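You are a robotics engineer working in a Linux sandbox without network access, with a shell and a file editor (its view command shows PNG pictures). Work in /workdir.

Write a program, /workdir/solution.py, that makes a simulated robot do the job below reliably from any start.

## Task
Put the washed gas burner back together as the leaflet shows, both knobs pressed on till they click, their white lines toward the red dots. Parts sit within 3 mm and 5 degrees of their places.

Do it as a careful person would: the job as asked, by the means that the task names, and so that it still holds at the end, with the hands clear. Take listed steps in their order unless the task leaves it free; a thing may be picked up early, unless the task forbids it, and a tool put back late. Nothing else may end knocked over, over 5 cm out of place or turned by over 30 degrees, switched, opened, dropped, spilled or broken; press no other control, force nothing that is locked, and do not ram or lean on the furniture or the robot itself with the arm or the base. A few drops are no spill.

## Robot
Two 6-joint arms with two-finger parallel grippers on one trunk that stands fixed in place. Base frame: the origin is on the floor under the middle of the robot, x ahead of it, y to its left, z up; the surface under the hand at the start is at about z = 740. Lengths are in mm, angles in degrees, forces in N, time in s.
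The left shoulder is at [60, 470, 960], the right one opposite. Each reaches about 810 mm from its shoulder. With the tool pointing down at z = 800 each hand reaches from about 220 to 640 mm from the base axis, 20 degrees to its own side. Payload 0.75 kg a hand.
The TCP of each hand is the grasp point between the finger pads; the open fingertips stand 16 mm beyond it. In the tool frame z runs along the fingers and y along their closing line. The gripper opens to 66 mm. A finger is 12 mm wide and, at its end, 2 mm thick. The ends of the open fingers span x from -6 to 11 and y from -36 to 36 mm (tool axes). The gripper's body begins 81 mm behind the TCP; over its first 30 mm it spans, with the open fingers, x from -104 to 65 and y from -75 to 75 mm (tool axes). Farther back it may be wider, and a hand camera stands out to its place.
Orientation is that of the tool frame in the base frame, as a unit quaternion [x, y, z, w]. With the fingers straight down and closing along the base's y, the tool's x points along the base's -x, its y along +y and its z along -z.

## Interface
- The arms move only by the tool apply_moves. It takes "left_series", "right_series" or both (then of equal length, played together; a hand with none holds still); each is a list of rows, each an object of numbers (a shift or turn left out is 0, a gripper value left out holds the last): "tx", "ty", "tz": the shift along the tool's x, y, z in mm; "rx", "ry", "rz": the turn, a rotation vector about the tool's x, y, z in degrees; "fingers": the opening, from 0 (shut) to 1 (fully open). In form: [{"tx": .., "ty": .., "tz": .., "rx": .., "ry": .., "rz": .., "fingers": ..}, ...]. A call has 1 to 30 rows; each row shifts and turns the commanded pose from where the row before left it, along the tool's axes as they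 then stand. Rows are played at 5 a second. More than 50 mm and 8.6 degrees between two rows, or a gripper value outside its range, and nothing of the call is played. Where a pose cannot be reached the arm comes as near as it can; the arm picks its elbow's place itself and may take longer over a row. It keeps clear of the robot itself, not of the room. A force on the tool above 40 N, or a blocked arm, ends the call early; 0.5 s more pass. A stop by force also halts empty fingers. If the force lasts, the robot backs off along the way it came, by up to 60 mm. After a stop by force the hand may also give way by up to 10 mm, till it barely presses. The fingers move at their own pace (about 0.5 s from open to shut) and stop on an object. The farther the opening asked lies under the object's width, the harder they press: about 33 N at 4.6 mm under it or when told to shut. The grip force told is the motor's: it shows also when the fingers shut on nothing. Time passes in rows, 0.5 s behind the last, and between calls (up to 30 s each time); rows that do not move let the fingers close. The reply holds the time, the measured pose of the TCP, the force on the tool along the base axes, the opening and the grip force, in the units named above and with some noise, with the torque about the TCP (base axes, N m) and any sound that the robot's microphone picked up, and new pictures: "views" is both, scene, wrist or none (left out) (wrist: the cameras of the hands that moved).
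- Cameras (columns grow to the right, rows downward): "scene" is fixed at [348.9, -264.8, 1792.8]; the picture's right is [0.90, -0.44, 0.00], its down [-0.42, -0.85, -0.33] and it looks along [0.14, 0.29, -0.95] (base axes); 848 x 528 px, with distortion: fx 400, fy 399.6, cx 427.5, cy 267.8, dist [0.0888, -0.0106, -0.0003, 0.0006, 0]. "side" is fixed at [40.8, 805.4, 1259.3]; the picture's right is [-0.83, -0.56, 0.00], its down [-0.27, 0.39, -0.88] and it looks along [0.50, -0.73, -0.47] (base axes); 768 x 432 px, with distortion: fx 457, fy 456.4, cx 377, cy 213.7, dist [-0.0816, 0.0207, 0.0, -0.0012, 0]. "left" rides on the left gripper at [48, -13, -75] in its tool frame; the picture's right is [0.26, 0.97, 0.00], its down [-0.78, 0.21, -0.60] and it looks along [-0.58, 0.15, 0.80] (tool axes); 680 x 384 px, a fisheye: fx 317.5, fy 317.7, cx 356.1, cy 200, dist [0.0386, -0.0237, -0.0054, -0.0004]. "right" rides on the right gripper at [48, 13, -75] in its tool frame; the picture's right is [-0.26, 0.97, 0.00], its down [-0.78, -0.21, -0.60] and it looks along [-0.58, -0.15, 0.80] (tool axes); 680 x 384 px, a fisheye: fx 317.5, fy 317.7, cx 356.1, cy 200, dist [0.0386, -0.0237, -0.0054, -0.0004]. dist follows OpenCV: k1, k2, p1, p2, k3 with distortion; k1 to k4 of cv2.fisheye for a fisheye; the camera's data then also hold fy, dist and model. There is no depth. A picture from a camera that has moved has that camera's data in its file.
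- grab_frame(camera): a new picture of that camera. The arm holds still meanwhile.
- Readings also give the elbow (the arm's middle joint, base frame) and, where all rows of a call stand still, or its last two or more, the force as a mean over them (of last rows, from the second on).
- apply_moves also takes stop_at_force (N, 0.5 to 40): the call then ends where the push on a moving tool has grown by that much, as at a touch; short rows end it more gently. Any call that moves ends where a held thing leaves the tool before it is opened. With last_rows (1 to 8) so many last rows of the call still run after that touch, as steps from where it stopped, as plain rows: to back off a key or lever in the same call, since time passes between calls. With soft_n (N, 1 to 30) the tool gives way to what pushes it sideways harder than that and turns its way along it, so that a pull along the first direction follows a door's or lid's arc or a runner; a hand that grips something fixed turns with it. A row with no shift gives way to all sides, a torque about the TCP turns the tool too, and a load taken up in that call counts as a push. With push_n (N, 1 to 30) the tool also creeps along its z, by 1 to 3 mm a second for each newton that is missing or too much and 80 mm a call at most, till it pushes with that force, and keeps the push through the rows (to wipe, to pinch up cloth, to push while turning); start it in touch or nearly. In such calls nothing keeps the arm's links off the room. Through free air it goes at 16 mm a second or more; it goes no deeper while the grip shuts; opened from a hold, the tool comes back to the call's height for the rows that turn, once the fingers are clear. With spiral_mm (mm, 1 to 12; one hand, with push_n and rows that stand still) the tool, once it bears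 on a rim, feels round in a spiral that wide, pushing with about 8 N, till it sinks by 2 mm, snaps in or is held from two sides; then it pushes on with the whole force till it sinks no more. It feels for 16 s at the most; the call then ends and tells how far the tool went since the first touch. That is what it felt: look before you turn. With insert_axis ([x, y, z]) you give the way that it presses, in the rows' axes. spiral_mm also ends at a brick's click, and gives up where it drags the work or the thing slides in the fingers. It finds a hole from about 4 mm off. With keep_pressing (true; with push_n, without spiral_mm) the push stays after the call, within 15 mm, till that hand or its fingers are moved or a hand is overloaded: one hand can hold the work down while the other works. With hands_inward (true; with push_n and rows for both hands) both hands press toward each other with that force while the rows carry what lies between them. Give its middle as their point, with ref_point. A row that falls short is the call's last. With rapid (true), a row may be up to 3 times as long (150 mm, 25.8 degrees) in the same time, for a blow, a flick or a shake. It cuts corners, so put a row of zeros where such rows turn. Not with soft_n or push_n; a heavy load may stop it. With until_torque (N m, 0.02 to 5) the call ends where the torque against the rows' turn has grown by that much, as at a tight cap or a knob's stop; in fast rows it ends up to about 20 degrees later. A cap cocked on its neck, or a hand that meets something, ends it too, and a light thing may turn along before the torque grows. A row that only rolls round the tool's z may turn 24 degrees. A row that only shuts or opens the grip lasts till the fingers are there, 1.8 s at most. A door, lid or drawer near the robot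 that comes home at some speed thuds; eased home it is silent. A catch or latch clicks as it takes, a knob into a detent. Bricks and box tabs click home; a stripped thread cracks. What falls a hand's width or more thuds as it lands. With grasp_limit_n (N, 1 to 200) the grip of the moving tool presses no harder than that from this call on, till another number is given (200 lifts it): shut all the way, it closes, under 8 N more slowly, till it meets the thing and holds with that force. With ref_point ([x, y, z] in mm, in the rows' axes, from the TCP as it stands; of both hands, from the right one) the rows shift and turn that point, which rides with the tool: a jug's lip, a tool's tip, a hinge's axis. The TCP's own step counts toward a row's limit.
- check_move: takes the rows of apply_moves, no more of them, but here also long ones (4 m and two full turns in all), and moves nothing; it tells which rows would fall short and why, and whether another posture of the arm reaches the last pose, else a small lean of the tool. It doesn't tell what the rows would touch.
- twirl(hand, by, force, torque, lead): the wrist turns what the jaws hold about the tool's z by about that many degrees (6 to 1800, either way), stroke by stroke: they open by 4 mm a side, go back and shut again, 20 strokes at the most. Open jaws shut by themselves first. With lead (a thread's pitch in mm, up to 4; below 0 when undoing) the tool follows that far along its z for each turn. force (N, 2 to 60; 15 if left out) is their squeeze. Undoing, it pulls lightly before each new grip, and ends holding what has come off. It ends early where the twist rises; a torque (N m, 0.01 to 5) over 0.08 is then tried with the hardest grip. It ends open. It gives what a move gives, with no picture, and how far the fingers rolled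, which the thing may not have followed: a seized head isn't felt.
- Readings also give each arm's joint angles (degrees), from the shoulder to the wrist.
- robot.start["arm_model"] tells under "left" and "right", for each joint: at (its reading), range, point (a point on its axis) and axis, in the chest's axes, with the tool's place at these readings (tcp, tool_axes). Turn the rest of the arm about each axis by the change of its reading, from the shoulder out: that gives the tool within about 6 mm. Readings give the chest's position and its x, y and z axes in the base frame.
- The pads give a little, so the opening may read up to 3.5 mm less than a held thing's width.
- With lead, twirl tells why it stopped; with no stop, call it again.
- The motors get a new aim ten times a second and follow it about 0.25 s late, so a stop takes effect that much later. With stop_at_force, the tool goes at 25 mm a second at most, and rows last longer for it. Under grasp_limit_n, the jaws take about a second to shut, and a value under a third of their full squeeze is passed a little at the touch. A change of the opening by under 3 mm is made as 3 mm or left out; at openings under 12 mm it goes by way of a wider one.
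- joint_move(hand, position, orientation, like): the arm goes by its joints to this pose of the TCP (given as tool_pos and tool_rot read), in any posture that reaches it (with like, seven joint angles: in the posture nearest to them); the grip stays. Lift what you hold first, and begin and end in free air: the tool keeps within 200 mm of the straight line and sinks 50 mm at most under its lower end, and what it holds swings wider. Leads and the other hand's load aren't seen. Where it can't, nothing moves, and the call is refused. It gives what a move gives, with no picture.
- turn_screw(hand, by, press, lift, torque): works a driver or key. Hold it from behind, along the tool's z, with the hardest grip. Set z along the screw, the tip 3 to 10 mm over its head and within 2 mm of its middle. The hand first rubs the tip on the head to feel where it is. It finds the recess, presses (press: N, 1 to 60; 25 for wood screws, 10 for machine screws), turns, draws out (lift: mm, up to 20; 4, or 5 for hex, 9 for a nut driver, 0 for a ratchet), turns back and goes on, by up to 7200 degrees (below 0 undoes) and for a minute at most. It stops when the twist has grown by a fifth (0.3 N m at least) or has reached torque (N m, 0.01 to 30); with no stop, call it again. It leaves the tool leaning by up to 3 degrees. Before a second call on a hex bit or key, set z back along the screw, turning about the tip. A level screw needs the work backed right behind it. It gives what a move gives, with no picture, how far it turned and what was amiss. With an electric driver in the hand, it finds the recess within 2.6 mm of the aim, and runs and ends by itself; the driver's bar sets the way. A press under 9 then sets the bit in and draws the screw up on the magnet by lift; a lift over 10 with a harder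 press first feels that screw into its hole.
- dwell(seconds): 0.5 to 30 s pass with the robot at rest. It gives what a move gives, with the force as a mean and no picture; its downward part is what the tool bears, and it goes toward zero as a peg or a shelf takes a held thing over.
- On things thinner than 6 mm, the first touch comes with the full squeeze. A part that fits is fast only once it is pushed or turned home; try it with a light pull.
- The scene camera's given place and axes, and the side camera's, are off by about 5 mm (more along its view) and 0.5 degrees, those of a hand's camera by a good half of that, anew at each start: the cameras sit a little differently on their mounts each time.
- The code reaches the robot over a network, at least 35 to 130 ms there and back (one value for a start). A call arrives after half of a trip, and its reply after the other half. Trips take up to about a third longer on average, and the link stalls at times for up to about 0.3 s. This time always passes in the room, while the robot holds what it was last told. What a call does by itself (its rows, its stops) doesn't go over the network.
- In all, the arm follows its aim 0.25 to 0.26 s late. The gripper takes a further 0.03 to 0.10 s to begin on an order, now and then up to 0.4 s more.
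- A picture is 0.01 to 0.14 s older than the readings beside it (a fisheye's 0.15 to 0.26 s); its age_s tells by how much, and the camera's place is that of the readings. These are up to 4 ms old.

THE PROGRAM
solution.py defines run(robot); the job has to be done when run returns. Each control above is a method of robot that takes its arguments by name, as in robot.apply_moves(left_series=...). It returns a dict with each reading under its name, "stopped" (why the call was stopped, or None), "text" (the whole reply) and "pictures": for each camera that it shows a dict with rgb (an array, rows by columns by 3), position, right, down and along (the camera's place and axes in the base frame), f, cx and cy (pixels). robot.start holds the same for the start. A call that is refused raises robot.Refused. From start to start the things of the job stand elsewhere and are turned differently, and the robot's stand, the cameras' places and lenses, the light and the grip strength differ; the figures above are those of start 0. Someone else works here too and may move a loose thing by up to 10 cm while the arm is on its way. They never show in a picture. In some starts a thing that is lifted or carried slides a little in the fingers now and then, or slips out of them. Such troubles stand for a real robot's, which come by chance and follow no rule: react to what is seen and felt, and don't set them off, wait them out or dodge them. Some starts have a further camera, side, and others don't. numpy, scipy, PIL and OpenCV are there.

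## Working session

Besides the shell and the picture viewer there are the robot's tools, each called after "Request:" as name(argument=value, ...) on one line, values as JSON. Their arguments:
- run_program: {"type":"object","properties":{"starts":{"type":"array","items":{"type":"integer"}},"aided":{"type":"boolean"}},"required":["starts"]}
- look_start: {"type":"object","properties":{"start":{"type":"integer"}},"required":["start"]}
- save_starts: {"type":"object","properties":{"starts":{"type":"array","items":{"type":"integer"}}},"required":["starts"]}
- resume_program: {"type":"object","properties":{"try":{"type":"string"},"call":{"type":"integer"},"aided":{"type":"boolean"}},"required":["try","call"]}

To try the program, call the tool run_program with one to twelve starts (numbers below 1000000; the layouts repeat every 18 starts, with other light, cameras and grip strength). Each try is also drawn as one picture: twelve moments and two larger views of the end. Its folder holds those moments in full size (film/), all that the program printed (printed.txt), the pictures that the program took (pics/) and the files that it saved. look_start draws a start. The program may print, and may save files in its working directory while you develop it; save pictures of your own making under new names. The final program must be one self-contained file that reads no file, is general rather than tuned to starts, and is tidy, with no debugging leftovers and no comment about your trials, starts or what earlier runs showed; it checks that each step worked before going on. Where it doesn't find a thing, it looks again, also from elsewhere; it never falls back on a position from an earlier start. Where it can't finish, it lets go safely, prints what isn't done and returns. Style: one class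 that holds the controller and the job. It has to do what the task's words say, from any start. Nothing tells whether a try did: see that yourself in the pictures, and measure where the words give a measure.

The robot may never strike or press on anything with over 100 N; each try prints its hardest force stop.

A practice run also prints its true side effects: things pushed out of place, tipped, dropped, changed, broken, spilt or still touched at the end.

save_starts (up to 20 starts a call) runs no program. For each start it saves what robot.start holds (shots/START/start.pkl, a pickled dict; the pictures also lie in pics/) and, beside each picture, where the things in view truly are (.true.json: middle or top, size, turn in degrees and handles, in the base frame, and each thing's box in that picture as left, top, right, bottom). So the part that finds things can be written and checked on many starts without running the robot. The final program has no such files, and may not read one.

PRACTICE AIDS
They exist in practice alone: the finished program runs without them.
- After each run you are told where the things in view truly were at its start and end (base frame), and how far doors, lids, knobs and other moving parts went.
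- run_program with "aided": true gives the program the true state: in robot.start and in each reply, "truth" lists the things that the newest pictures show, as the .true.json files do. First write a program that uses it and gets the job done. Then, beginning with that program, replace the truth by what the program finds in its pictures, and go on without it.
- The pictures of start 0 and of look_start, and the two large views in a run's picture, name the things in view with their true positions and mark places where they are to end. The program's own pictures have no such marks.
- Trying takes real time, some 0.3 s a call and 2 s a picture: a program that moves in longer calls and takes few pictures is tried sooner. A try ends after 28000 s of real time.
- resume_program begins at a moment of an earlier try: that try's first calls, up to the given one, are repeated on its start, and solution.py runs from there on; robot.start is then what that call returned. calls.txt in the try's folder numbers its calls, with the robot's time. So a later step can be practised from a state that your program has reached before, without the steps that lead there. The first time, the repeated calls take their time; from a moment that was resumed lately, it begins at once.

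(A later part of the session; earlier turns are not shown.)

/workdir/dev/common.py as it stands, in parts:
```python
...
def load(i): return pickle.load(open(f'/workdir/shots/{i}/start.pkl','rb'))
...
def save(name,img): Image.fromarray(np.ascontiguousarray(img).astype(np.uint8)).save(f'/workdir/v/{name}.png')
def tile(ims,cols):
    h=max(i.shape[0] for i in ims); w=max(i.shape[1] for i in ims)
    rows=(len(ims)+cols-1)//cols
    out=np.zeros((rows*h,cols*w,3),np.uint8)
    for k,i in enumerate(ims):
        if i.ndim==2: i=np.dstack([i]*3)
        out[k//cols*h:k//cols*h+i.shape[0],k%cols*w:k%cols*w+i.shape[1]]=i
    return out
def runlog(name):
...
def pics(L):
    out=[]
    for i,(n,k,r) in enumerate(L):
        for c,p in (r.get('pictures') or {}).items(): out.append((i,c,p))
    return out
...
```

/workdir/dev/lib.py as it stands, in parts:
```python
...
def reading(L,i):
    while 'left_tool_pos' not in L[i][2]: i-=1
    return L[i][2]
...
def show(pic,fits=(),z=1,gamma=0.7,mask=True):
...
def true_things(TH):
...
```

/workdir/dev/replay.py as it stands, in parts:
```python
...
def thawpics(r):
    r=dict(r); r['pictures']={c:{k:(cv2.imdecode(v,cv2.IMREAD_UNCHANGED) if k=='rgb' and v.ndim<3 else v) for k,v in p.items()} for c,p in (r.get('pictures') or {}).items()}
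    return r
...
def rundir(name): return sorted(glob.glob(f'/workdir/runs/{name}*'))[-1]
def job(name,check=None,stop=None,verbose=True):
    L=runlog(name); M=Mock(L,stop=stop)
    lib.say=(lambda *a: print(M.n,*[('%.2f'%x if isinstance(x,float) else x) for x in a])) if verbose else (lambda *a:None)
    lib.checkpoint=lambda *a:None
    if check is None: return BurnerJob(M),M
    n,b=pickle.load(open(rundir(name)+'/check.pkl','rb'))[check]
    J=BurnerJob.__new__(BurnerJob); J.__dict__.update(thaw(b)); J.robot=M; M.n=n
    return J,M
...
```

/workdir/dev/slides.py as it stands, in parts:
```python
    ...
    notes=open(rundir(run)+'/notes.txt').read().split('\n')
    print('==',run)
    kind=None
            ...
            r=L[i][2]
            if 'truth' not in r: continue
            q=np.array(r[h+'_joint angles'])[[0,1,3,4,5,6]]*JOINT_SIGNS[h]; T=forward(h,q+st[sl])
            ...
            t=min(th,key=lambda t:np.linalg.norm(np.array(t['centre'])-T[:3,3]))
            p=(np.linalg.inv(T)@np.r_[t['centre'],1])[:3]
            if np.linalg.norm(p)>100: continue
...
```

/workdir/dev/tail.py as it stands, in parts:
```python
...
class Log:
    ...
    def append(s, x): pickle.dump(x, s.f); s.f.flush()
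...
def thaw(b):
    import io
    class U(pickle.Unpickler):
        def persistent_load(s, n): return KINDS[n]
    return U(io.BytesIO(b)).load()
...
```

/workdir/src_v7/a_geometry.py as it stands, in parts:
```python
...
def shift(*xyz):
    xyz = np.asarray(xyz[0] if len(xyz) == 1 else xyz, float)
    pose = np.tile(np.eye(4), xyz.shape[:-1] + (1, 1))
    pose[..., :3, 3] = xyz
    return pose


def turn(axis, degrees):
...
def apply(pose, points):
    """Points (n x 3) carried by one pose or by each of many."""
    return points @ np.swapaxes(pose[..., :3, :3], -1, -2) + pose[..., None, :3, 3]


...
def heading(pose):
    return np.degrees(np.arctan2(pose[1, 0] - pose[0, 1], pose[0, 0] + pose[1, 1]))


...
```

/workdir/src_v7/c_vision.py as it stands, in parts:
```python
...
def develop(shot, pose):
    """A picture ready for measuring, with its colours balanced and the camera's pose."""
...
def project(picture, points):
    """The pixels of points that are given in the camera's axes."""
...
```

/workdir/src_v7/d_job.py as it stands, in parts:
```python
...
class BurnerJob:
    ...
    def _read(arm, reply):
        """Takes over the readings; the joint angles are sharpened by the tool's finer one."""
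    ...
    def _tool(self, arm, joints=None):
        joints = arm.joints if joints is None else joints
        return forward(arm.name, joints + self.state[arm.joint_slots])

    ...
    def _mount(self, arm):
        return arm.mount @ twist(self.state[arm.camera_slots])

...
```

```bash
cd /workdir; sed -i "s/if 'truth' not in r: continue/if 'truth' not in r or 'left_opening' not in r: continue/" dev/slides.py; cd dev; python slides.py 019_start{0,2,5,7,9,12,3,13}
```

```text
== 019_start0
61 drip bowl _pick left @64(+3,22r) d=[-4.4 -0.6  2.5] g=[-0.    0.46  0.89] t1>1
118 mixer tube _pick left @121(+3,23r) d=[-0.8  4.3  1.8] g=[0.52 0.01 0.85] t179>179
155 mixer tube _pick left @158(+3,26r) d=[0.4 8.8 1.8] g=[0.47 0.   0.88] t1>1
191 burner head _pick left @194(+3,25r) d=[-5.1 -7.5 -0.7] g=[-0.56 -0.01  0.83] t1>1
241 flame ring _pick right @244(+3,30r) d=[-3.6  3.8  4.6] g=[ 0.37 -0.1   0.92] t0>20 ; @245(+4,17r) d=[-3.1 -1.6  2.4] g=[0.66 0.01 0.75] t20>0
== 019_start2
63 drip bowl _pick left @66(+3,20r) d=[-1.1  2.  -0.1] g=[-0.02 -0.45  0.89] t1>0 ; @68(+5,3r) d=[ 1.3 -0.9 -1.3] g=[-0.02 -0.45  0.89] t0>0
102 mixer tube _pick left @105(+3,30r) d=[ 2.5 -1.2 -4.2] g=[0.74 0.   0.67] t0>1
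151 mixer tube _pick left @154(+3,27r) d=[-1.   4.3  0.8] g=[ 0.67 -0.    0.74] t0>0
200 burner head _pick left @203(+3,29r) d=[-1.9 -5.3 -1. ] g=[-0.77  0.    0.64] t0>0
244 flame ring _pick right @247(+3,24r) d=[-1.1  4.1  0.4] g=[ 0.57 -0.    0.82] t0>1
280 burner crown _pick right @283(+3,30r) d=[ 1.1  5.7 -1.1] g=[ 0.58 -0.    0.82] t0>0
358 pan prong _pick right @370(+12,30r) d=[-6.4  1.4  6.2] g=[-0.19  0.55  0.81] t2>41 ; @371(+13,30r) d=[4.9 2.9 0.3] g=[-0.2  -0.55  0.81] t41>41 ; @372(+14,27r) d=[-0.7 -4.1 -0.6] g=[-0.61  0.    0.79] t41>1
422 pan prong _pick right @434(+12,26r) d=[2.3 4.  4.7] g=[0.15 0.   0.99] t3>6
578 pan prong _pick right @589(+11,30r) d=[ 2.2 -1.   1.6] g=[-0.33  0.52  0.79] t3>69
604 pan prong _pass left @613(+9,30r) d=[-0.4 -3.5 -0.8] g=[-0.97 -0.01  0.24] t73>1
661 pan prong _pick right @673(+12,30r) d=[-3.9  1.6  1.1] g=[0.21 0.59 0.78] t3>61 ; @674(+13,26r) d=[ 2.   2.6 -0.9] g=[ 0.51 -0.7   0.51] t61>86 ; @677(+16,0r) d=[-0.3  1.8 -0.7] g=[ 0.51 -0.7   0.51] t86>86
688 pan prong _pass left @697(+9,26r) d=[-0.7  3.2 -0.3] g=[0.62 0.4  0.67] t86>80
750 pan prong _pass right @759(+9,30r) d=[ 2.7 -2.6 -0.9] g=[-0.63  0.06  0.78] t72>3
984 knob _pick left @987(+3,30r) d=[ 1.4 -3.2 -1.4] g=[-0.16  0.07  0.98] t1>25 ; @988(+4,30r) d=[-3.8 -0.7 -3.4] g=[-0.57 -0.02  0.82] t25>1
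1039 knob _pick left @1042(+3,30r) d=[-3.7  1.7 -1. ] g=[0.25 0.01 0.97] t3>3
== 019_start5
66 drip bowl _pick left @69(+3,30r) d=[ 7.9 -3.8 -2.9] g=[ 0.1  -0.32  0.94] t1>9 ; @70(+4,14r) d=[ 0.8 -2.6 -0.6] g=[ 0.02 -0.46  0.89] t9>1
106 mixer tube _pick left @109(+3,30r) d=[-4.3 10.1  5.2] g=[0.41 0.03 0.91] t0>2
151 mixer tube _pick left @154(+3,26r) d=[1.8 5.7 0.4] g=[0.47 0.   0.88] t0>0
219 burner head _pick left @222(+3,30r) d=[ 5.  -6.8  2.9] g=[-0.52  0.04  0.85] t0>4
265 flame ring _pick right @268(+3,30r) d=[-7.1 -7.5  4.1] g=[0.12 0.09 0.99] t0>22 ; @269(+4,20r) d=[-4.7  5.2  2. ] g=[0.46 0.01 0.89] t22>1
== 019_start7
59 drip bowl _pick left @62(+3,20r) d=[ 2.1 -1.3  0.9] g=[-0.02  0.45  0.89] t1>0
131 mixer tube _pick left @134(+3,26r) d=[-0.2  1.8  0.9] g=[ 0.18 -0.    0.98] t0>0
176 burner head _pick left @179(+3,26r) d=[-2.7  2.7  0.3] g=[ 0.17 -0.    0.99] t0>0
226 flame ring _pick right @229(+3,25r) d=[ 1.8  0.5 -1.3] g=[ 0.72 -0.01  0.7 ] t2>2
261 burner crown _pick right @264(+3,30r) d=[ 3.8 -0.  -2.9] g=[ 0.82 -0.01  0.58] t0>1
305 burner cap _pick right @308(+3,30r) d=[ 0.7 -2.5 -3. ] g=[0.09 0.11 0.99] t0>43 ; @309(+4,29r) d=[ 4.  -0.9 -1.5] g=[0.74 0.01 0.67] t43>1
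342 pan prong _pick right @354(+12,27r) d=[ 1.3  0.7 -2.9] g=[0.76 0.   0.65] t4>1
466 pan prong _pick right @477(+11,30r) d=[-4.  -3.3 -0.3] g=[ 0.1  -0.54  0.84] t4>32 ; @478(+12,20r) d=[-1.8  2.7 -0.8] g=[-0.62 -0.43  0.66] t32>57
492 pan prong _pass left @501(+9,30r) d=[ 2.5 -2.6  0.6] g=[-0.55  0.5   0.67] t57>124
516 pan prong _pass right @525(+9,30r) d=[-3.   1.6 -0.9] g=[-0.77 -0.47  0.44] t147>90
554 pan prong _pass left @562(+8,30r) d=[-0.5  5.1 -2.5] g=[-0.2   0.01  0.98] t57>0
601 pan prong _pick right @613(+12,26r) d=[-2.  -0.7  1.1] g=[ 0.74 -0.28  0.61] t4>22 ; @615(+14,0r) d=[ 0.8 -1.9  0.5] g=[ 0.75 -0.28  0.6 ] t22>22
629 pan prong _pass left @638(+9,30r) d=[-2.6  1.8 -0.7] g=[-0.2  -0.44  0.88] t23>65 ; @639(+10,30r) d=[-0.3 -5.7  0.1] g=[-0.85  0.27  0.45] t65>21 ; @640(+11,23r) d=[ 2.4 -0.5  0.6] g=[-0.98 -0.03  0.2 ] t21>3
702 knob _pick left @705(+3,30r) d=[ 2.4 -1.5 -0.4] g=[-0.01  0.01  1.  ] t0>1
752 knob _pick left @755(+3,30r) d=[ 2.2 -0.7  0.4] g=[-0.02  0.    1.  ] t0>1
== 019_start9
191 burner head _pick left @194(+3,30r) d=[ 1.1 -1.7  1.3] g=[-0.3   0.13  0.94] t0>19 ; @207(+16,1r) d=[ 1.5  0.3 -1.4] g=[-0.58  0.01  0.81] t1>1
417 pan prong _pick right @428(+11,25r) d=[-1.5 -0.6 -1.4] g=[0.01 0.   1.  ] t3>0
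468 pan prong _pick right @479(+11,30r) d=[-1.1 -2.5  0.8] g=[ 0.4  -0.04  0.92] t3>10
647 pan prong _pick right @653(+6,1r) d=[-0.6 -1.2 -1.4] g=[-0.23 -0.    0.97] t4>4 ; @659(+12,30r) d=[-2.5 -0.3 -2.2] g=[ 0.1  -0.7   0.71] t4>47 ; @660(+13,25r) d=[0.5 3.2 0.2] g=[-0.97 -0.24  0.05] t47>78
705 pan prong _pass right @714(+9,30r) d=[-2.   2.3  0.6] g=[-0.68  0.01  0.73] t68>4
816 knob _pick left @819(+3,30r) d=[ 1.1 -1.6 -0.5] g=[-0.57  0.01  0.82] t1>1
== 019_start12
58 drip bowl _pick left @61(+3,20r) d=[-1.2  0.3 -1.7] g=[-0.    0.45  0.89] t2>0
95 mixer tube _pick left @98(+3,26r) d=[ 0.7  3.7 -1.9] g=[0.18 0.   0.98] t1>1
153 mixer tube _pick left @156(+3,30r) d=[-4.3 -6.3 -1.1] g=[0.35 0.   0.94] t0>1
248 flame ring _pick left @251(+3,29r) d=[ 3.9  4.  -0.8] g=[0.47 0.01 0.89] t1>1
386 burner crown _pick right @389(+3,30r) d=[-1.1  5.5  1.1] g=[ 0.71 -0.02  0.7 ] t0>3
428 burner cap _pick right @431(+3,30r) d=[3.7 5.9 0.1] g=[ 0.37 -0.09  0.92] t1>27 ; @432(+4,19r) d=[-2.5  1.7  0.6] g=[ 0.74 -0.    0.67] t27>1
502 pan prong _pick right @513(+11,24r) d=[2.9 2.5 7.4] g=[ 0.69 -0.    0.73] t3>1
559 pan prong _pick right @571(+12,26r) d=[3.4 0.1 0.1] g=[ 0.34 -0.01  0.94] t3>1
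605 pan prong _pick right @617(+12,30r) d=[ 1.4  5.2 -0. ] g=[ 0.45 -0.58  0.67] t4>55
632 pan prong _pass left @641(+9,27r) d=[-3.1 -1.2 -0.1] g=[-0.97  0.04  0.25] t57>6
689 pan prong _pick right @701(+12,30r) d=[ 5.4 -1.4  1.1] g=[ 0.03 -0.66  0.75] t4>48 ; @702(+13,21r) d=[-1.3 -5.7  0.1] g=[-0.75 -0.24  0.62] t48>80
717 pan prong _pass left @728(+11,0r) d=[0.4 1.4 1.3] g=[0.74 0.39 0.55] t71>71
743 pan prong _pass right @752(+9,29r) d=[-2.5  3.6 -3.8] g=[ 0.73 -0.02  0.68] t74>1
788 knob _pick left @791(+3,30r) d=[-2.2 -1.5 -0.9] g=[-0.01  0.01  1.  ] t0>1
829 knob _pick left @832(+3,30r) d=[-4.3 -5.2 -2.3] g=[-0.16  0.01  0.99] t0>2
== 019_start3
72 drip bowl _pick left @75(+3,21r) d=[ 2.8 -1.8 -0.2] g=[-0.01  0.47  0.88] t0>0
128 mixer tube _pick left @131(+3,30r) d=[-7.9 -5.4  5.3] g=[0.45 0.   0.89] t0>1
171 mixer tube _pick left @174(+3,30r) d=[-4.6 -9.4  3.1] g=[0.3  0.07 0.95] t0>11 ; @175(+4,14r) d=[-2.8  0.1  2.1] g=[ 0.48 -0.01  0.88] t11>1
227 burner head _pick left @230(+3,30r) d=[ 5.6 11.2  2.7] g=[-0.54  0.02  0.84] t0>2 ; @231(+4,8r) d=[-1.5  1.5 -0.1] g=[-0.57  0.01  0.82] t2>1
274 flame ring _pick right @277(+3,30r) d=[ 6.4 -9.5 -0.7] g=[-0.02  0.22  0.98] t1>35 ; @278(+4,30r) d=[-15.   -1.4  -4. ] g=[-0.57  0.    0.82] t35>2
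578 burner crown _pick right @581(+3,30r) d=[12.   0.  -7.6] g=[ 0.42 -0.07  0.9 ] t0>9 ; @582(+4,12r) d=[ 0.5  3.6 -0.5] g=[ 0.55 -0.    0.83] t9>0 ; @585(+7,1r) d=[ 0.5 -0.   1.9] g=[0.56 0.   0.83] t1>1
617 burner cap _pick right @620(+3,30r) d=[-2.  11.6 -4.4] g=[-0.06 -0.04  1.  ] t5>28 ; @621(+4,29r) d=[-10.6  -3.2  -5.4] g=[-0.55  0.    0.84] t28>3
662 pan prong _pick right @673(+11,30r) d=[11.9  1.1 -0.4] g=[-0.16  0.56  0.81] t3>42 ; @674(+12,30r) d=[-11.  -12.4  -1.5] g=[-0.26 -0.51  0.82] t42>36 ; @675(+13,25r) d=[-0.   6.6  0.4] g=[-0.6  -0.01  0.8 ] t36>1
723 pan prong _pick right @735(+12,23r) d=[ 1.6 -7.9 -0.3] g=[ 0.17 -0.01  0.99] t3>1
769 pan prong _pick right @770(+1,1r) d=[-0.8 -1.4 -2. ] g=[0.14 0.02 0.99] t3>3 ; @780(+11,30r) d=[ -3.3 -12.9  -3.4] g=[ 0.1  -0.55  0.83] t3>34 ; @781(+12,19r) d=[-5.4  1.2  0.9] g=[-0.61 -0.43  0.67] t34>57
796 pan prong _pass left @805(+9,30r) d=[ 9.6  6.6 -0.4] g=[-0.31  0.74  0.6 ] t57>120 ; @806(+10,14r) d=[-0.7  3.1 -0.5] g=[-0.64  0.45  0.62] t120>145
821 pan prong _pass right @830(+9,30r) d=[8.8 4.7 3.5] g=[ 0.36 -0.93  0.09] t146>86
852 pan prong _pass left @861(+9,30r) d=[13.4  1.9 -0.8] g=[-0.03  0.65  0.76] t86>54 ; @862(+10,30r) d=[-4.4 10.  -0.6] g=[-0.56 -0.    0.83] t54>7
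906 pan prong _pick right @911(+5,1r) d=[ 4.5  0.3 10.3] g=[ 0.29 -0.01  0.96] t4>3 ; @917(+11,30r) d=[ -1.8 -10.2  -1.1] g=[-0.05 -0.65  0.76] t3>46 ; @918(+12,20r) d=[-6.5 -1.  -0.3] g=[-0.79 -0.22  0.57] t46>75
933 pan prong _pass left @937(+4,0r) d=[-0.2  2.  -0.6] g=[ 0.66 -0.22  0.72] t75>75 ; @938(+5,0r) d=[ 0.7 -0.8  1.7] g=[ 0.66 -0.23  0.72] t75>75 ; @942(+9,16r) d=[ 8.5 -1.9  0.5] g=[0.61 0.39 0.69] t75>80
1024 knob _pick left @1027(+3,30r) d=[-0.   2.7 -0.9] g=[-0.36  0.    0.93] t1>1
1067 knob _pick left @1070(+3,30r) d=[5.4 9.2 1.6] g=[-0.34 -0.    0.94] t0>1
== 019_start13
62 drip bowl _pick left @65(+3,23r) d=[ 1.8 -4.   3. ] g=[0.01 0.46 0.89] t1>0
99 mixer tube _pick left @100(+1,5r) d=[ 1.6 -1.1 -0.5] g=[ 0.57 -0.    0.82] t0>0 ; @102(+3,30r) d=[-6.2 11.   3.1] g=[0.49 0.05 0.87] t0>6
147 mixer tube _pick left @150(+3,25r) d=[ 3.5  5.6 -0.5] g=[0.35 0.   0.94] t0>0
183 burner head _pick left @186(+3,30r) d=[ 4.6 -9.6  2.8] g=[-0.34  0.12  0.93] t0>16 ; @187(+4,15r) d=[2.7 1.3 1.1] g=[-0.56 -0.    0.83] t16>0
230 flame ring _pick right @233(+3,30r) d=[-1.1 -9.2  1. ] g=[ 0.13 -0.02  0.99] t0>2 ; @234(+4,11r) d=[ 1.9 -1.3 -0.6] g=[ 0.16 -0.    0.99] t2>1
341 pan prong _pick right @351(+10,30r) d=[-1.6 -4.8 -0. ] g=[-0.16  0.57  0.81] t2>43 ; @352(+11,30r) d=[-6.   8.4 -1. ] g=[-0.25 -0.54  0.81] t43>39 ; @353(+12,26r) d=[4.4 1.2 0.1] g=[-0.63  0.01  0.78] t39>1
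```

```bash
cd /workdir; dev/x <<'E'
for s in (0,2,5,7,9,12,3,13):
    run=f'019_start{s}'; L=runlog(run); C=pickle.load(open(rundir(run)+'/check.pkl','rb'))
    B,_=true_things(L[0][2]['truth']); a=thaw(C['prepared'][1]); b=thaw(list(C.values())[-1][1])
    print(s,B[:2,3],heading(B),a['state'][24:],b['state'][24:],'sd',np.sqrt(np.diag(b['cov']))[24:], L[0][2]['chest position'])
    print('    ',b['state'][:12],'\n    ',b['state'][12:24])
E
```

```text
0 [545.    69.67] -1.0 [544.9   63.13 809.83  -1.85] [545.13  63.28 809.7   -2.03] sd [0.48 0.5  0.54 0.07] [-0.0, 0.1, 960.0]
     [-1.69 -0.07  0.4   2.68 -2.49 -1.03  2.29  2.41 -0.33 -0.11  0.13  0.03] 
     [ 0.33  0.52 -0.55 -2.98  2.05 -3.96  1.55  0.36  0.18 -0.23 -0.07 -0.16]
2 [557.97 -57.99] -3.0000000000000004 [558.03 -60.9  810.35  -3.1 ] [558.   -60.98 810.55  -3.06] sd [0.3  0.35 0.46 0.04] [0.0, -0.0, 959.9]
     [-0.03  0.16 -0.51 -0.99 -0.23 -2.59  1.83  1.02  8.92 -0.1   0.01 -0.08] 
     [-0.78 -0.19  0.33  1.13  0.43 -2.61  1.85 -0.9   0.48 -0.26  0.02 -0.07]
5 [507.97   1.99] 3.0000000000000004 [502.35   1.37 810.09   2.86] [501.75   1.64 810.08   3.03] sd [0.45 0.42 0.49 0.06] [0.1, 0.0, 959.9]
     [-0.41  0.05  0.14  0.83  1.38  1.16  0.64  2.67  1.46 -0.06  0.04  0.04] 
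     [-0.33 -0.01 -0.04  0.58  2.69 -3.54  0.96 -0.42  0.53 -0.36  0.17  0.04]
7 [493.9  108.99] 6.000000000000001 [492.58 113.02 810.26   6.58] [492.11 112.67 810.68   6.34] sd [0.28 0.34 0.42 0.04] [0.1, 0.0, 959.9]
     [-0.11  0.24 -0.31  1.47  1.55 -0.76 -2.17  0.93  2.17 -0.    0.09  0.1 ] 
     [ 0.47  0.3  -0.37  0.   -0.27  0.47  0.77 -2.05 -5.15 -0.28  0.12  0.08]
9 [461.97 -55.01] 3.0000000000000004 [459.13 -53.53 810.2    3.08] [460.18 -53.76 809.81   3.08] sd [0.29 0.33 0.44 0.04] [0.0, -0.1, 959.9]
     [-0.75  0.19 -0.29  2.04  0.53  1.01 -0.48 -0.64  6.63 -0.18  0.15  0.14] 
     [-0.03 -0.12  0.19  0.44 -0.06 -2.8   1.13 -3.82  2.34 -0.16  0.28  0.14]
12 [487.99  99.34] -2.0 [490.67  97.62 810.3   -1.57] [491.42  97.32 809.95  -1.69] sd [0.3  0.37 0.47 0.04] [-0.1, -0.0, 959.9]
     [ 0.21  0.04 -0.25 -1.16 -1.13 -2.88 -1.14 -1.25  1.55 -0.27 -0.32 -0.27] 
     [ 0.55  0.07  0.07 -2.09 -1.23  1.89 -1.24 -0.27 -1.72 -0.15  0.18  0.19]
3 [494.  -8.] 0.0 [498.18  -1.58 809.75   0.33] [497.94  -1.24 809.72   0.33] sd [0.28 0.28 0.41 0.04] [-0.2, 0.0, 959.9]
     [-0.51  0.37 -0.31  3.71  0.63 -1.3  -0.41  4.43  6.26 -0.18 -0.34 -0.27] 
     [-0.06  0.08 -0.15  2.04 -2.55 -2.45 -0.35 -0.61  3.73 -0.32  0.06  0.01]
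13 [479.99 -36.34] 2.0 [474.29 -35.85 809.86   2.  ] [474.17 -35.65 809.8    2.12] sd [0.44 0.45 0.52 0.05] [-0.0, 0.1, 959.9]
     [ 0.45  0.14  0.08 -0.74  2.36  0.69  1.85  1.48  0.43 -0.5   0.28  0.18] 
     [ 0.16 -0.42  0.78  0.14  0.37 -0.97 -0.02 -0.84  0.5  -0.04  0.42  0.3 ]
```

```bash
cd /workdir; python - <<'E'
s=open('dev/slides.py').read()
s=s.replace("    print('==',run)","    print('==',run); B,_=true_things(L[0][2]['truth']); G=shift(st[24:27])@turn('z',st[27])@np.linalg.inv(B)")
s=s.replace("p=(np.linalg.inv(T)@np.r_[t['centre'],1])[:3]","p=(np.linalg.inv(T)@G@np.r_[t['centre'],1])[:3]").replace(">1.9",">3.2")
open('dev/slides.py','w').write(s)
E
cd dev; python slides.py 019_start{0,2,5,7,9,12,3,13}
```

```text
== 019_start0
== 019_start2
358 pan prong _pick right @370(+12,30r) d=[-3.7 -0.7  5.9] g=[-0.19  0.55  0.81] t2>41
422 pan prong _pick right @434(+12,26r) d=[1.3 1.6 4.9] g=[0.15 0.   0.99] t3>6
1039 knob _pick left @1042(+3,30r) d=[-2.8  1.1 -1.1] g=[0.25 0.01 0.97] t3>3
== 019_start5
106 mixer tube _pick left @109(+3,30r) d=[0.1 0.3 3.3] g=[0.41 0.03 0.91] t0>2
== 019_start7
== 019_start9
== 019_start12
58 drip bowl _pick left @61(+3,20r) d=[-2.5  0.7 -1.9] g=[-0.    0.45  0.89] t2>0
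95 mixer tube _pick left @98(+3,26r) d=[-0.1  3.8 -1.7] g=[0.18 0.   0.98] t1>1
153 mixer tube _pick left @156(+3,30r) d=[-4.5 -1.9 -1. ] g=[0.35 0.   0.94] t0>1
199 burner head _pick left @202(+3,21r) d=[-1.7  2.8 -0.3] g=[0.18 0.01 0.98] t1>0
248 flame ring _pick left @251(+3,29r) d=[ 2.9 -1.6 -0.2] g=[0.47 0.01 0.89] t1>1
502 pan prong _pick right @513(+11,24r) d=[5.1 0.3 5.1] g=[ 0.69 -0.    0.73] t3>1
788 knob _pick left @791(+3,30r) d=[-5.4  0.3 -1. ] g=[-0.01  0.01  1.  ] t0>1
829 knob _pick left @832(+3,30r) d=[-4.8  1.5 -2.4] g=[-0.16  0.01  0.99] t0>2
== 019_start3
906 pan prong _pick right @911(+5,1r) d=[ 4.5  0.3 10.3] g=[ 0.29 -0.01  0.96] t4>3
== 019_start13
```

```bash
cd /workdir; dev/n 019_start5 | awk '$1>=247 && $1<=475' | grep -v 'creep\|base' | cut -c1-120 | head -70; dev/x <<'E'
L=runlog('019_start5'); prev=None
for i in range(270,475):
    r=L[i][2]
    if 'truth' not in r or 'right_tool_pos' not in r: continue
    t={t['name']:t for t in r['truth']}
    if 'burner head' in t and 'flame ring' in t:
        a=[int(c) for c in t['burner head']['centre']]+[int(t['burner head']['tilt'])]
        if prev is None or np.abs(np.subtract(a,prev)).max()>1: print(i,a,[int(c) for c in t['flame ring']['centre']],t['flame ring']['tilt'],r['right_contact_force']); prev=a
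E
```

```text
 247 399 placed burner head 1.00 1.00 161 [ 0.02 0.1 -0.75 0.37 -0.05 -0.23]
 247 399 sits -0.42 [ 0.02 0.1 -0.75] 0.38 0.03
 247 399 checkpoint 3
 252 416 tray 1.00 216 [-0.91 -0.86]
 252 416 measure flame ring 0.90 247 [ 405.2 -253.9 744.53] -3.05 0.02 [-0.93 0.12 0.44]
 252 416 MOVE flame ring _pick right 4.02 456 28.00 q [34.41 34.23 75.76 -2.6 87.45 -2.3 ]
 255 426 measure flame ring 0.94 241 [ 405.67 -254.39 744.9 ] -0.24 0.19 [ 0.46 -0.48 0.37]
 265 435 closed 18.20 17.70
 267 437 held 0.93 0.93 227 [-1.23 0.05 -0.15 -0.44 0.11 -1.54] opening 18.20
 267 437 MOVE flame ring _put right 3.49 456 28.00 q [ 30.65 45.39 76.57 13.42 80.48 -151.7 ]
 270 448 held 0.93 0.93 218 [-0.1 0.13 0.22 0.16 0.01 0.09] opening 18.20
 278 455 inserted 0 [0. 0.] [-2.56 -0.92 4.4 0.36 -0.08 0.52] False
 280 457 held 0.92 0.92 218 [-0. -0.04 0.25 -0.38 -0.39 -0.02] opening 17.80
 289 465 inserted 1 [0. 0.] [-2.14 -0.77 4.51 0.15 0.72 0.24] False
 291 466 held 0.93 0.93 219 [ 0.08 -0.01 0.07 -0.1 -0.14 0.1 ] opening 17.80
 302 475 inserted 2 [ 0. -0.5] [-1.67 -1. 4.73 -0.39 1.02 -0.15] False
 304 477 held 0.93 0.93 217 [-0.08 -0.06 -0.03 -0.13 -0.09 -0.26] opening 17.80
 315 486 inserted 3 [ 0.75 -0.5 ] [-1.68 1.25 3.21 -0.34 0.79 0.29] False
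 316 486 held 0.87 0.87 158 [-0.04 0. 0.27 -0.52 -0.32 -0.29] opening 17.80
 316 486 sits 4.42 [-1.74 1.24 3.56] 0.96 0.31
 318 488 held 0.91 0.91 219 [ 0.15 -0.08 0.19 -0.15 -0.3 0.02] opening 17.80
 328 497 inserted 4 [-0.75 1. ] [-1.69 -1.81 4.98 -0.13 0.83 -0.14] False
 330 498 held 0.91 0.91 219 [ 0.04 -0.01 0.03 0.08 -0.14 -0.17] opening 17.80
 342 508 inserted 5 [ 0. -1.25] [-0.99 1.2 1.03 -0.21 0.8 -0.6 ] False
 343 508 held 0.61 0.83 157 [-0.25 -0.19 1.44 -2.5 -1.17 -1.79] opening 17.80
 343 508 sits 5.06 [-1.37 1.02 2.64] 2.73 -0.55
 345 510 held 0.90 0.90 222 [ 0.03 -0.08 -0.06 0.02 -0.14 -0.26] opening 17.80
 356 519 inserted 6 [ 0. -1.5] [-0.34 0.35 3.37 -0.03 0.93 -0.16] False
 357 519 held 0.84 0.84 160 [-0.15 0.09 -0.07 0.01 0.15 -0.28] opening 17.80
 357 519 sits 4.33 [-0.49 0.38 3.36] 1.08 -0.14
 359 521 held 0.90 0.90 215 [ 0.09 -0.04 0.08 0.04 -0.13 -0.23] opening 17.80
 369 530 inserted 7 [0. 1.75] [-2.22 -1.9 4.56 0.12 0.51 0.15] False
 371 531 held 0.89 0.89 226 [ 0.05 -0.02 -0.11 0.06 -0.33 -0.29] opening 17.80
 382 540 inserted 8 [1.5 1.25] [-2.6 -0.05 4.24 -0.17 0.43 -0.2 ] False
 384 542 held 0.90 0.90 224 [ 0.16 -0.03 0.07 -0.09 -0.39 -0.08] opening 17.80
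 396 552 inserted 9 [ 1. -1.75] [-0.93 0.94 1.61 -0.31 0.98 0.06] False
 397 552 held 0.86 0.86 157 [-0.06 -0.1 0.84 -1.37 -0.61 -0.07] opening 17.80
 397 552 sits 4.05 [-0.98 0.95 2.55] 1.69 0.07
 398 554 SETBACK the flame ring does not go in
 398 554 MOVE flame ring _put right 7.36 456 28.00 q [ 46.52 41.36 63.85 -15.2 41.97 23.5 ]
 400 556 held 0.92 0.92 221 [ 0.2 -0.13 0.33 -0.37 -0.57 0.59] opening 17.80
 410 565 inserted 0 [0. 0.] [-1.16 0.23 3.51 0.4 0.61 0.2 ] False
 412 566 held 0.92 0.92 219 [-0.01 0.03 0.19 -0.27 -0.3 0.09] opening 17.80
 424 576 inserted 1 [-0.25 -0.75] [-1.03 0.67 1.39 0.19 1.2 -0.21] False
 425 576 held 0.69 0.85 157 [-0.13 -0.17 1.19 -2.19 -0.05 1.58] opening 17.80
 425 576 sits 4.63 [-1.13 0.51 2.59] 2.29 -0.19
 427 578 held 0.91 0.91 217 [ 0.11 -0.05 0.07 0.13 -0.12 0.38] opening 17.80
 436 586 inserted 2 [-0.75 -0.75] [-0.27 0.16 3.25 0.03 0.29 0.19] False
 437 586 held 0.84 0.84 158 [-0.19 0.03 -0.12 -0.07 0.15 -0.34] opening 17.80
 437 586 sits 3.72 [-0.56 0.29 3.31] 0.46 0.20
 439 587 held 0.90 0.90 216 [ 0.1 -0.07 0.19 -0.12 -0.1 0.3 ] opening 17.80
 452 598 inserted 3 [-1. 0.75] [-1.36 -0.07 1.94 0.42 1.21 -0.03] False
 453 598 held 0.87 0.87 161 [-0.08 -0.06 0.54 -1.08 0.11 0.15] opening 17.80
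 453 598 sits 3.89 [-1.47 -0.02 2.59] 1.47 -0.01
 455 600 held 0.79 0.79 209 [-0. 0.02 -0.04 0.08 -0.03 0.18] opening 17.80
 466 609 inserted 4 [-1.25 0.75] [-1.06 -0.3 1.96 0.39 0.4 0.11] False
 467 609 held 0.87 0.87 159 [-0.06 -0.05 -0.11 -0.05 0.23 0.02] opening 17.80
 467 609 sits 2.57 [-1.14 -0.29 1.92] 0.73 0.11
 471 613 placed flame ring 0.06 0.35 218 [ 3.59 -1.28 18.18 4.23 5.97 1.12]
 471 613 SETBACK the flame ring is not seen on its seat
 472 620 !! ['heard: thud']
 474 623 tray 0.96 96 [-2. -0.1]
 474 623 measure flame ring 0.17 237 [501.88 1.41 863.26] -146.24 1.95 [ 0.18 -0.33 2.63]
 474 623 measure flame ring 0.40 42 [617.38 -0.25 740.31] -0.38 0.01 [-0.31 -3.99 -0.02]
 474 623 measure flame ring 0.11 37 [613.93 86.48 740.31] -0.28 0.00 [-3.77 1.74 -0.03]
271 [508, 2, 848, 0] [508, 0, 879] 0 [13.3, 13.1, -4.0]
454 [507, 3, 862, 0] [508, 3, 880] 1 [2.7, 1.8, -11.0]
456 [507, 1, 866, 2] [507, 1, 884] 0 [-6.6, -9.3, -4.7]
458 [506, 1, 862, 2] [507, 1, 880] 1 [0.4, 0.5, -0.8]
459 [506, 2, 858, 2] [506, 2, 876] 1 [-0.4, -2.3, -0.6]
460 [506, 3, 856, 2] [507, 3, 874] 1 [-0.9, 0.1, -0.9]
461 [507, 3, 854, 1] [507, 3, 872] 1 [-0.1, -1.7, -0.6]
463 [508, 3, 849, 1] [508, 2, 867] 1 [-0.8, -1.6, 0.8]
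470 [493, -2, 873, 2] [493, -2, 890] 2 [10.5, 13.6, -7.0]
472 [558, 4, 863, 47] [561, -25, 868] 48 [11.0, 9.5, 0.0]
```

```bash
cd /workdir/dev; cat moved.py; for s in 0 2 5 7 9 12 3 13; do echo == $s; python moved.py 019_start$s | head -12; done
```

```text
from lib import *
import sys
run=sys.argv[1]
L=runlog(run)
last={}
for i,(n,k,r) in enumerate(L):
    for t in r.get('truth') or []:
        if i==0 and len(sys.argv)>2: print(t)
        c=np.array(t['centre']); same=last.setdefault(t['name'],[])
        d=[np.linalg.norm(c-o) for o,_ in same]
        cur=[u for u in r['truth'] if u['name']==t['name']]
        if not d or min(d)>1.9:
            if d: print(i,n,t['name'],c,t['yaw'],t['size'],'from',same[int(np.argmin(d))])
            same.append((c,i))
== 0
0 start mixer tube [580. 477. 755.] -45.0 [16.0, 16.0, 22.0] from (array([437., 372., 755.]), 0)
0 start pan prong [ 638. -202.  790.] -90.0 [66.0, 9.0, 93.0] from (array([ 578., -202.,  790.]), 0)
0 start pan prong [ 578. -302.  790.] -90.0 [66.0, 9.0, 93.0] from (array([ 578., -202.,  790.]), 0)
0 start pan prong [ 638. -302.  790.] -90.0 [66.0, 9.0, 93.0] from (array([ 578., -302.,  790.]), 0)
0 start gas knob [455. 425. 756.] -88.0 [38.0, 38.0, 24.0] from (array([367., 447., 756.]), 0)
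61 apply_moves drip bowl [590. 327. 754.] 5.0 [150.0, 150.0, 17.0] from (array([590., 328., 752.]), 0)
62 apply_moves drip bowl [590. 327. 786.] 4.0 [150.0, 150.0, 17.0] from (array([590., 327., 754.]), 61)
64 apply_moves drip bowl [544.  67. 856.] 18.0 [150.0, 150.0, 17.0] from (array([590., 327., 786.]), 62)
66 apply_moves drip bowl [544.  71. 852.] 18.0 [150.0, 150.0, 17.0] from (array([544.,  67., 856.]), 64)
67 apply_moves drip bowl [543.  71. 847.] 18.0 [150.0, 150.0, 17.0] from (array([544.,  71., 852.]), 66)
68 apply_moves drip bowl [544.  71. 843.] 18.0 [150.0, 150.0, 17.0] from (array([543.,  71., 847.]), 67)
70 apply_moves drip bowl [545.  70. 841.] 18.0 [150.0, 150.0, 17.0] from (array([544.,  71., 843.]), 68)
== 2
0 start mixer tube [634. 365. 755.] -122.0 [16.0, 16.0, 22.0] from (array([595., 342., 755.]), 0)
0 start pan prong [ 665. -270.  790.] -90.0 [66.0, 9.0, 93.0] from (array([ 605., -270.,  790.]), 0)
0 start pan prong [ 605. -370.  790.] -90.0 [66.0, 9.0, 93.0] from (array([ 605., -270.,  790.]), 0)
0 start pan prong [ 665. -370.  790.] -90.0 [66.0, 9.0, 93.0] from (array([ 605., -370.,  790.]), 0)
0 start gas knob [513. 318. 756.] -87.0 [38.0, 38.0, 24.0] from (array([416., 321., 756.]), 0)
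63 apply_moves drip bowl [623. 218. 754.] -85.0 [150.0, 150.0, 17.0] from (array([621., 218., 752.]), 0)
64 apply_moves drip bowl [623. 217. 787.] -85.0 [150.0, 150.0, 17.0] from (array([623., 218., 754.]), 63)
66 apply_moves drip bowl [557. -58. 852.] -118.0 [150.0, 150.0, 17.0] from (array([623., 217., 787.]), 64)
68 apply_moves drip bowl [559. -55. 852.] -117.0 [150.0, 150.0, 17.0] from (array([557., -58., 852.]), 66)
69 apply_moves drip bowl [559. -54. 848.] -117.0 [150.0, 150.0, 17.0] from (array([559., -55., 852.]), 68)
70 apply_moves drip bowl [559. -54. 846.] -117.0 [150.0, 150.0, 17.0] from (array([559., -54., 848.]), 69)
71 apply_moves drip bowl [558. -56. 843.] -117.0 [150.0, 150.0, 17.0] from (array([559., -54., 846.]), 70)
== 5
0 start mixer tube [622. 376. 755.] -83.0 [16.0, 16.0, 22.0] from (array([542., 357., 755.]), 0)
0 start pan prong [ 615. -220.  790.] -90.0 [66.0, 9.0, 93.0] from (array([ 555., -220.,  790.]), 0)
0 start pan prong [ 555. -320.  790.] -90.0 [66.0, 9.0, 93.0] from (array([ 555., -220.,  790.]), 0)
0 start pan prong [ 615. -320.  790.] -90.0 [66.0, 9.0, 93.0] from (array([ 555., -320.,  790.]), 0)
0 start gas knob [455. 362. 756.] -91.0 [38.0, 38.0, 24.0] from (array([394., 352., 756.]), 0)
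66 apply_moves drip bowl [557. 255. 754.] -92.0 [150.0, 150.0, 17.0] from (array([556., 256., 752.]), 0)
67 apply_moves drip bowl [557. 255. 785.] -93.0 [150.0, 150.0, 17.0] from (array([557., 255., 754.]), 66)
69 apply_moves drip bowl [535.  25. 915.] 158.0 [150.0, 150.0, 17.0] from (array([557., 255., 785.]), 67)
70 apply_moves drip bowl [511.   4. 856.] 135.0 [150.0, 150.0, 17.0] from (array([535.,  25., 915.]), 69)
72 apply_moves drip bowl [510.   3. 854.] 135.0 [150.0, 150.0, 17.0] from (array([511.,   4., 856.]), 70)
73 apply_moves drip bowl [507.   4. 847.] 135.0 [150.0, 150.0, 17.0] from (array([510.,   3., 854.]), 72)
74 apply_moves drip bowl [507.   5. 842.] 135.0 [150.0, 150.0, 17.0] from (array([507.,   4., 847.]), 73)
== 7
0 start mixer tube [538. 489. 755.] -120.0 [16.0, 16.0, 22.0] from (array([467., 493., 755.]), 0)
0 start pan prong [ 586. -122.  790.] -91.0 [66.0, 9.0, 93.0] from (array([ 526., -120.,  790.]), 0)
0 start pan prong [ 523. -220.  790.] -91.0 [66.0, 9.0, 93.0] from (array([ 526., -120.,  790.]), 0)
0 start pan prong [ 583. -222.  790.] -91.0 [66.0, 9.0, 93.0] from (array([ 523., -220.,  790.]), 0)
0 start gas knob [413. 478. 756.] -88.0 [38.0, 38.0, 24.0] from (array([341., 476., 756.]), 0)
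59 apply_moves drip bowl [515. 377. 754.] -92.0 [150.0, 150.0, 17.0] from (array([520., 377., 752.]), 0)
60 apply_moves drip bowl [513. 377. 786.] -93.0 [150.0, 150.0, 17.0] from (array([515., 377., 754.]), 59)
62 apply_moves drip bowl [492. 108. 853.] -87.0 [150.0, 150.0, 17.0] from (array([513., 377., 786.]), 60)
65 apply_moves drip bowl [493. 109. 851.] -87.0 [150.0, 150.0, 17.0] from (array([492., 108., 853.]), 62)
66 apply_moves drip bowl [494. 109. 849.] -87.0 [150.0, 150.0, 17.0] from (array([493., 109., 851.]), 65)
67 apply_moves drip bowl [494. 110. 846.] -87.0 [150.0, 150.0, 17.0] from (array([494., 109., 849.]), 66)
68 apply_moves drip bowl [494. 110. 842.] -87.0 [150.0, 150.0, 17.0] from (array([494., 110., 846.]), 67)
== 9
0 start mixer tube [544. 104. 751.] 113.0 [16.0, 16.0, 22.0] from (array([443., 328., 755.]), 0)
0 start pan prong [ 565. -315.  790.] -93.0 [66.0, 9.0, 93.0] from (array([ 505., -312.,  790.]), 0)
0 start pan prong [ 501. -412.  790.] -93.0 [66.0, 9.0, 93.0] from (array([ 505., -312.,  790.]), 0)
0 start pan prong [ 561. -415.  790.] -93.0 [66.0, 9.0, 93.0] from (array([ 501., -412.,  790.]), 0)
0 start gas knob [394. 335. 756.] -100.0 [38.0, 38.0, 24.0] from (array([340., 334., 756.]), 0)
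52 apply_moves drip bowl [500. 252. 752.] -92.0 [150.0, 150.0, 17.0] from (array([512., 224., 752.]), 0)
69 apply_moves drip bowl [506. 252. 754.] -87.0 [150.0, 150.0, 17.0] from (array([500., 252., 752.]), 52)
70 apply_moves drip bowl [506. 251. 786.] -87.0 [150.0, 150.0, 17.0] from (array([506., 252., 754.]), 69)
72 apply_moves drip bowl [459. -55. 852.] -84.0 [150.0, 150.0, 17.0] from (array([512., 224., 752.]), 0)
74 apply_moves drip bowl [461. -54. 852.] -84.0 [150.0, 150.0, 17.0] from (array([459., -55., 852.]), 72)
76 apply_moves drip bowl [460. -55. 849.] -84.0 [150.0, 150.0, 17.0] from (array([459., -55., 852.]), 72)
77 apply_moves drip bowl [460. -55. 846.] -84.0 [150.0, 150.0, 17.0] from (array([460., -55., 849.]), 76)
== 12
0 start mixer tube [677. 428. 751.] -168.0 [16.0, 16.0, 22.0] from (array([357., 429., 755.]), 0)
0 start pan prong [ 574. -126.  790.] -90.0 [66.0, 9.0, 93.0] from (array([ 514., -126.,  790.]), 0)
0 start pan prong [ 513. -226.  790.] -90.0 [66.0, 9.0, 93.0] from (array([ 514., -126.,  790.]), 0)
0 start pan prong [ 573. -226.  790.] -90.0 [66.0, 9.0, 93.0] from (array([ 513., -226.,  790.]), 0)
0 start gas knob [443. 488. 756.] -63.0 [38.0, 38.0, 24.0] from (array([303., 443., 756.]), 0)
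58 apply_moves drip bowl [514. 352. 755.] -3.0 [150.0, 150.0, 17.0] from (array([520., 351., 752.]), 0)
59 apply_moves drip bowl [513. 351. 786.] -3.0 [150.0, 150.0, 17.0] from (array([514., 352., 755.]), 58)
61 apply_moves drip bowl [485. 100. 853.] -5.0 [150.0, 150.0, 17.0] from (array([513., 351., 786.]), 59)
63 apply_moves drip bowl [487. 101. 853.] -5.0 [150.0, 150.0, 17.0] from (array([485., 100., 853.]), 61)
64 apply_moves drip bowl [488. 101. 850.] -4.0 [150.0, 150.0, 17.0] from (array([487., 101., 853.]), 63)
65 apply_moves drip bowl [487. 102. 845.] -4.0 [150.0, 150.0, 17.0] from (array([488., 101., 850.]), 64)
66 apply_moves drip bowl [486. 101. 841.] -4.0 [150.0, 150.0, 17.0] from (array([487., 102., 845.]), 65)
== 3
0 start mixer tube [556. 371. 755.] 101.0 [16.0, 16.0, 22.0] from (array([437., 370., 755.]), 0)
0 start pan prong [ 564. -230.  790.] -93.0 [66.0, 9.0, 93.0] from (array([ 504., -227.,  790.]), 0)
0 start pan prong [ 499. -326.  790.] -93.0 [66.0, 9.0, 93.0] from (array([ 504., -227.,  790.]), 0)
0 start pan prong [ 558. -330.  790.] -93.0 [66.0, 9.0, 93.0] from (array([ 499., -326.,  790.]), 0)
0 start gas knob [364. 380. 756.] -42.0 [38.0, 38.0, 24.0] from (array([298., 316., 756.]), 0)
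73 apply_moves drip bowl [505. 262. 786.] -85.0 [150.0, 150.0, 17.0] from (array([506., 264., 752.]), 0)
75 apply_moves drip bowl [491.  -9. 854.] -86.0 [150.0, 150.0, 17.0] from (array([505., 262., 786.]), 73)
77 apply_moves drip bowl [496.  -9. 855.] -85.0 [150.0, 150.0, 17.0] from (array([491.,  -9., 854.]), 75)
78 apply_moves drip bowl [495.  -8. 851.] -85.0 [150.0, 150.0, 17.0] from (array([496.,  -9., 855.]), 77)
79 apply_moves drip bowl [495.  -8. 847.] -85.0 [150.0, 150.0, 17.0] from (array([495.,  -8., 851.]), 78)
80 apply_moves drip bowl [495.  -8. 845.] -85.0 [150.0, 150.0, 17.0] from (array([495.,  -8., 847.]), 79)
81 apply_moves drip bowl [494.  -8. 841.] -85.0 [150.0, 150.0, 17.0] from (array([495.,  -8., 845.]), 80)
== 13
0 start mixer tube [582. 322. 755.] 89.0 [16.0, 16.0, 22.0] from (array([483., 347., 755.]), 0)
0 start pan prong [ 584. -293.  790.] -90.0 [66.0, 9.0, 93.0] from (array([ 524., -294.,  790.]), 0)
0 start pan prong [ 525. -394.  790.] -90.0 [66.0, 9.0, 93.0] from (array([ 524., -294.,  790.]), 0)
0 start pan prong [ 585. -393.  790.] -90.0 [66.0, 9.0, 93.0] from (array([ 525., -394.,  790.]), 0)
0 start gas knob [435. 347. 756.] 6.0 [38.0, 38.0, 24.0] from (array([356., 316., 756.]), 0)
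62 apply_moves drip bowl [508. 221. 754.] -87.0 [150.0, 150.0, 17.0] from (array([506., 223., 752.]), 0)
63 apply_moves drip bowl [509. 221. 786.] -86.0 [150.0, 150.0, 17.0] from (array([508., 221., 754.]), 62)
65 apply_moves drip bowl [478. -37. 855.] -40.0 [150.0, 150.0, 17.0] from (array([509., 221., 786.]), 63)
67 apply_moves drip bowl [478. -36. 853.] -40.0 [150.0, 150.0, 17.0] from (array([478., -37., 855.]), 65)
68 apply_moves drip bowl [479. -36. 851.] -40.0 [150.0, 150.0, 17.0] from (array([478., -36., 853.]), 67)
69 apply_moves drip bowl [480. -36. 847.] -40.0 [150.0, 150.0, 17.0] from (array([479., -36., 851.]), 68)
70 apply_moves drip bowl [480. -36. 844.] -40.0 [150.0, 150.0, 17.0] from (array([480., -36., 847.]), 69)Exception ignored on flushing sys.stdout:
BrokenPipeError: [Errno 32] Broken pipe
Traceback (most recent call last):
  File "/workdir/dev/moved.py", line 13, in <module>
    if d: print(i,n,t['name'],c,t['yaw'],t['size'],'from',same[int(np.argmin(d))])
          ~~~~~^^^^^^^^^^^^^^^^^^^^^^^^^^^^^^^^^^^^^^^^^^^^^^^^^^^^^^^^^^^^^^^^^^^
BrokenPipeError: [Errno 32] Broken pipe
Traceback (most recent call last):
  File "/workdir/dev/moved.py", line 13, in <module>
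    if d: print(i,n,t['name'],c,t['yaw'],t['size'],'from',same[int(np.argmin(d))])
          ~~~~~^^^^^^^^^^^^^^^^^^^^^^^^^^^^^^^^^^^^^^^^^^^^^^^^^^^^^^^^^^^^^^^^^^^
BrokenPipeError: [Errno 32] Broken pipe
Traceback (most recent call last):
  File "/workdir/dev/moved.py", line 13, in <module>
    if d: print(i,n,t['name'],c,t['yaw'],t['size'],'from',same[int(np.argmin(d))])
          ~~~~~^^^^^^^^^^^^^^^^^^^^^^^^^^^^^^^^^^^^^^^^^^^^^^^^^^^^^^^^^^^^^^^^^^^
BrokenPipeError: [Errno 32] Broken pipe
Traceback (most recent call last):
  File "/workdir/dev/moved.py", line 13, in <module>
    if d: print(i,n,t['name'],c,t['yaw'],t['size'],'from',same[int(np.argmin(d))])
          ~~~~~^^^^^^^^^^^^^^^^^^^^^^^^^^^^^^^^^^^^^^^^^^^^^^^^^^^^^^^^^^^^^^^^^^^
BrokenPipeError: [Errno 32] Broken pipe
Traceback (most recent call last):
  File "/workdir/dev/moved.py", line 13, in <module>
    if d: print(i,n,t['name'],c,t['yaw'],t['size'],'from',same[int(np.argmin(d))])
          ~~~~~^^^^^^^^^^^^^^^^^^^^^^^^^^^^^^^^^^^^^^^^^^^^^^^^^^^^^^^^^^^^^^^^^^^
BrokenPipeError: [Errno 32] Broken pipe
```

```bash
cd /workdir
dev/x <<'E'
def crop(run,n,name,z=4,half=45):
    L=runlog(run); C=pickle.load(open(rundir(run)+'/check.pkl','rb')); d=thaw(list(C.values())[-1][1]); st=d['state']
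    r=thawpics(L[n][2]); h=list(r['pictures'])[0]; p=r['pictures'][h]; rr=reading(L,n)
    B,_=true_things(L[0][2]['truth']); G=shift(st[24:27])@turn('z',st[27])@np.linalg.inv(B)
    J,M=job(run,list(C)[-1],verbose=False); arm=J.arms[h=='right']; J._read(arm,rr)
    pic=develop(p,J._tool(arm)@J._mount(arm))
    t=min([t for t in r['truth'] if name in t['name']],key=lambda t:np.linalg.norm(np.array(t['centre'])-rr[h+'_tool_pos']))
    uv=project(pic,apply(np.linalg.inv(pic.pose)@G,np.array([t['centre']],float)))[0].astype(int)
    im=show(pic,(),z,0.7,False); x,y=np.clip(uv[0]-half,0,680-2*half),np.clip(uv[1]-half,0,384-2*half)
    im=im[y*z:(y+2*half)*z,x*z:(x+2*half)*z].copy(); cv2.putText(im,f'{n} t{t["tilt"]}',(4,14),0,0.5,(255,0,0),1); return im
ims=[]
L=runlog('019_start0'); print([(i) for i,c,p in pics(L) if 84<i<160])
for n in [i for i,c,p in pics(L) if 84<i<122][:6]: ims.append(crop('019_start0',n,'tube',3,55))
L=runlog('019_start3')
for n in [i for i,c,p in pics(L) if 542<i<640][:12]: ims.append(crop('019_start3',n,'crown' if n<603 else 'cap',2,82))
save('f',tile(ims,5))
E
```

```text
[86, 89, 101, 105, 108, 120, 122, 135, 139, 141, 143, 157, 159]
```

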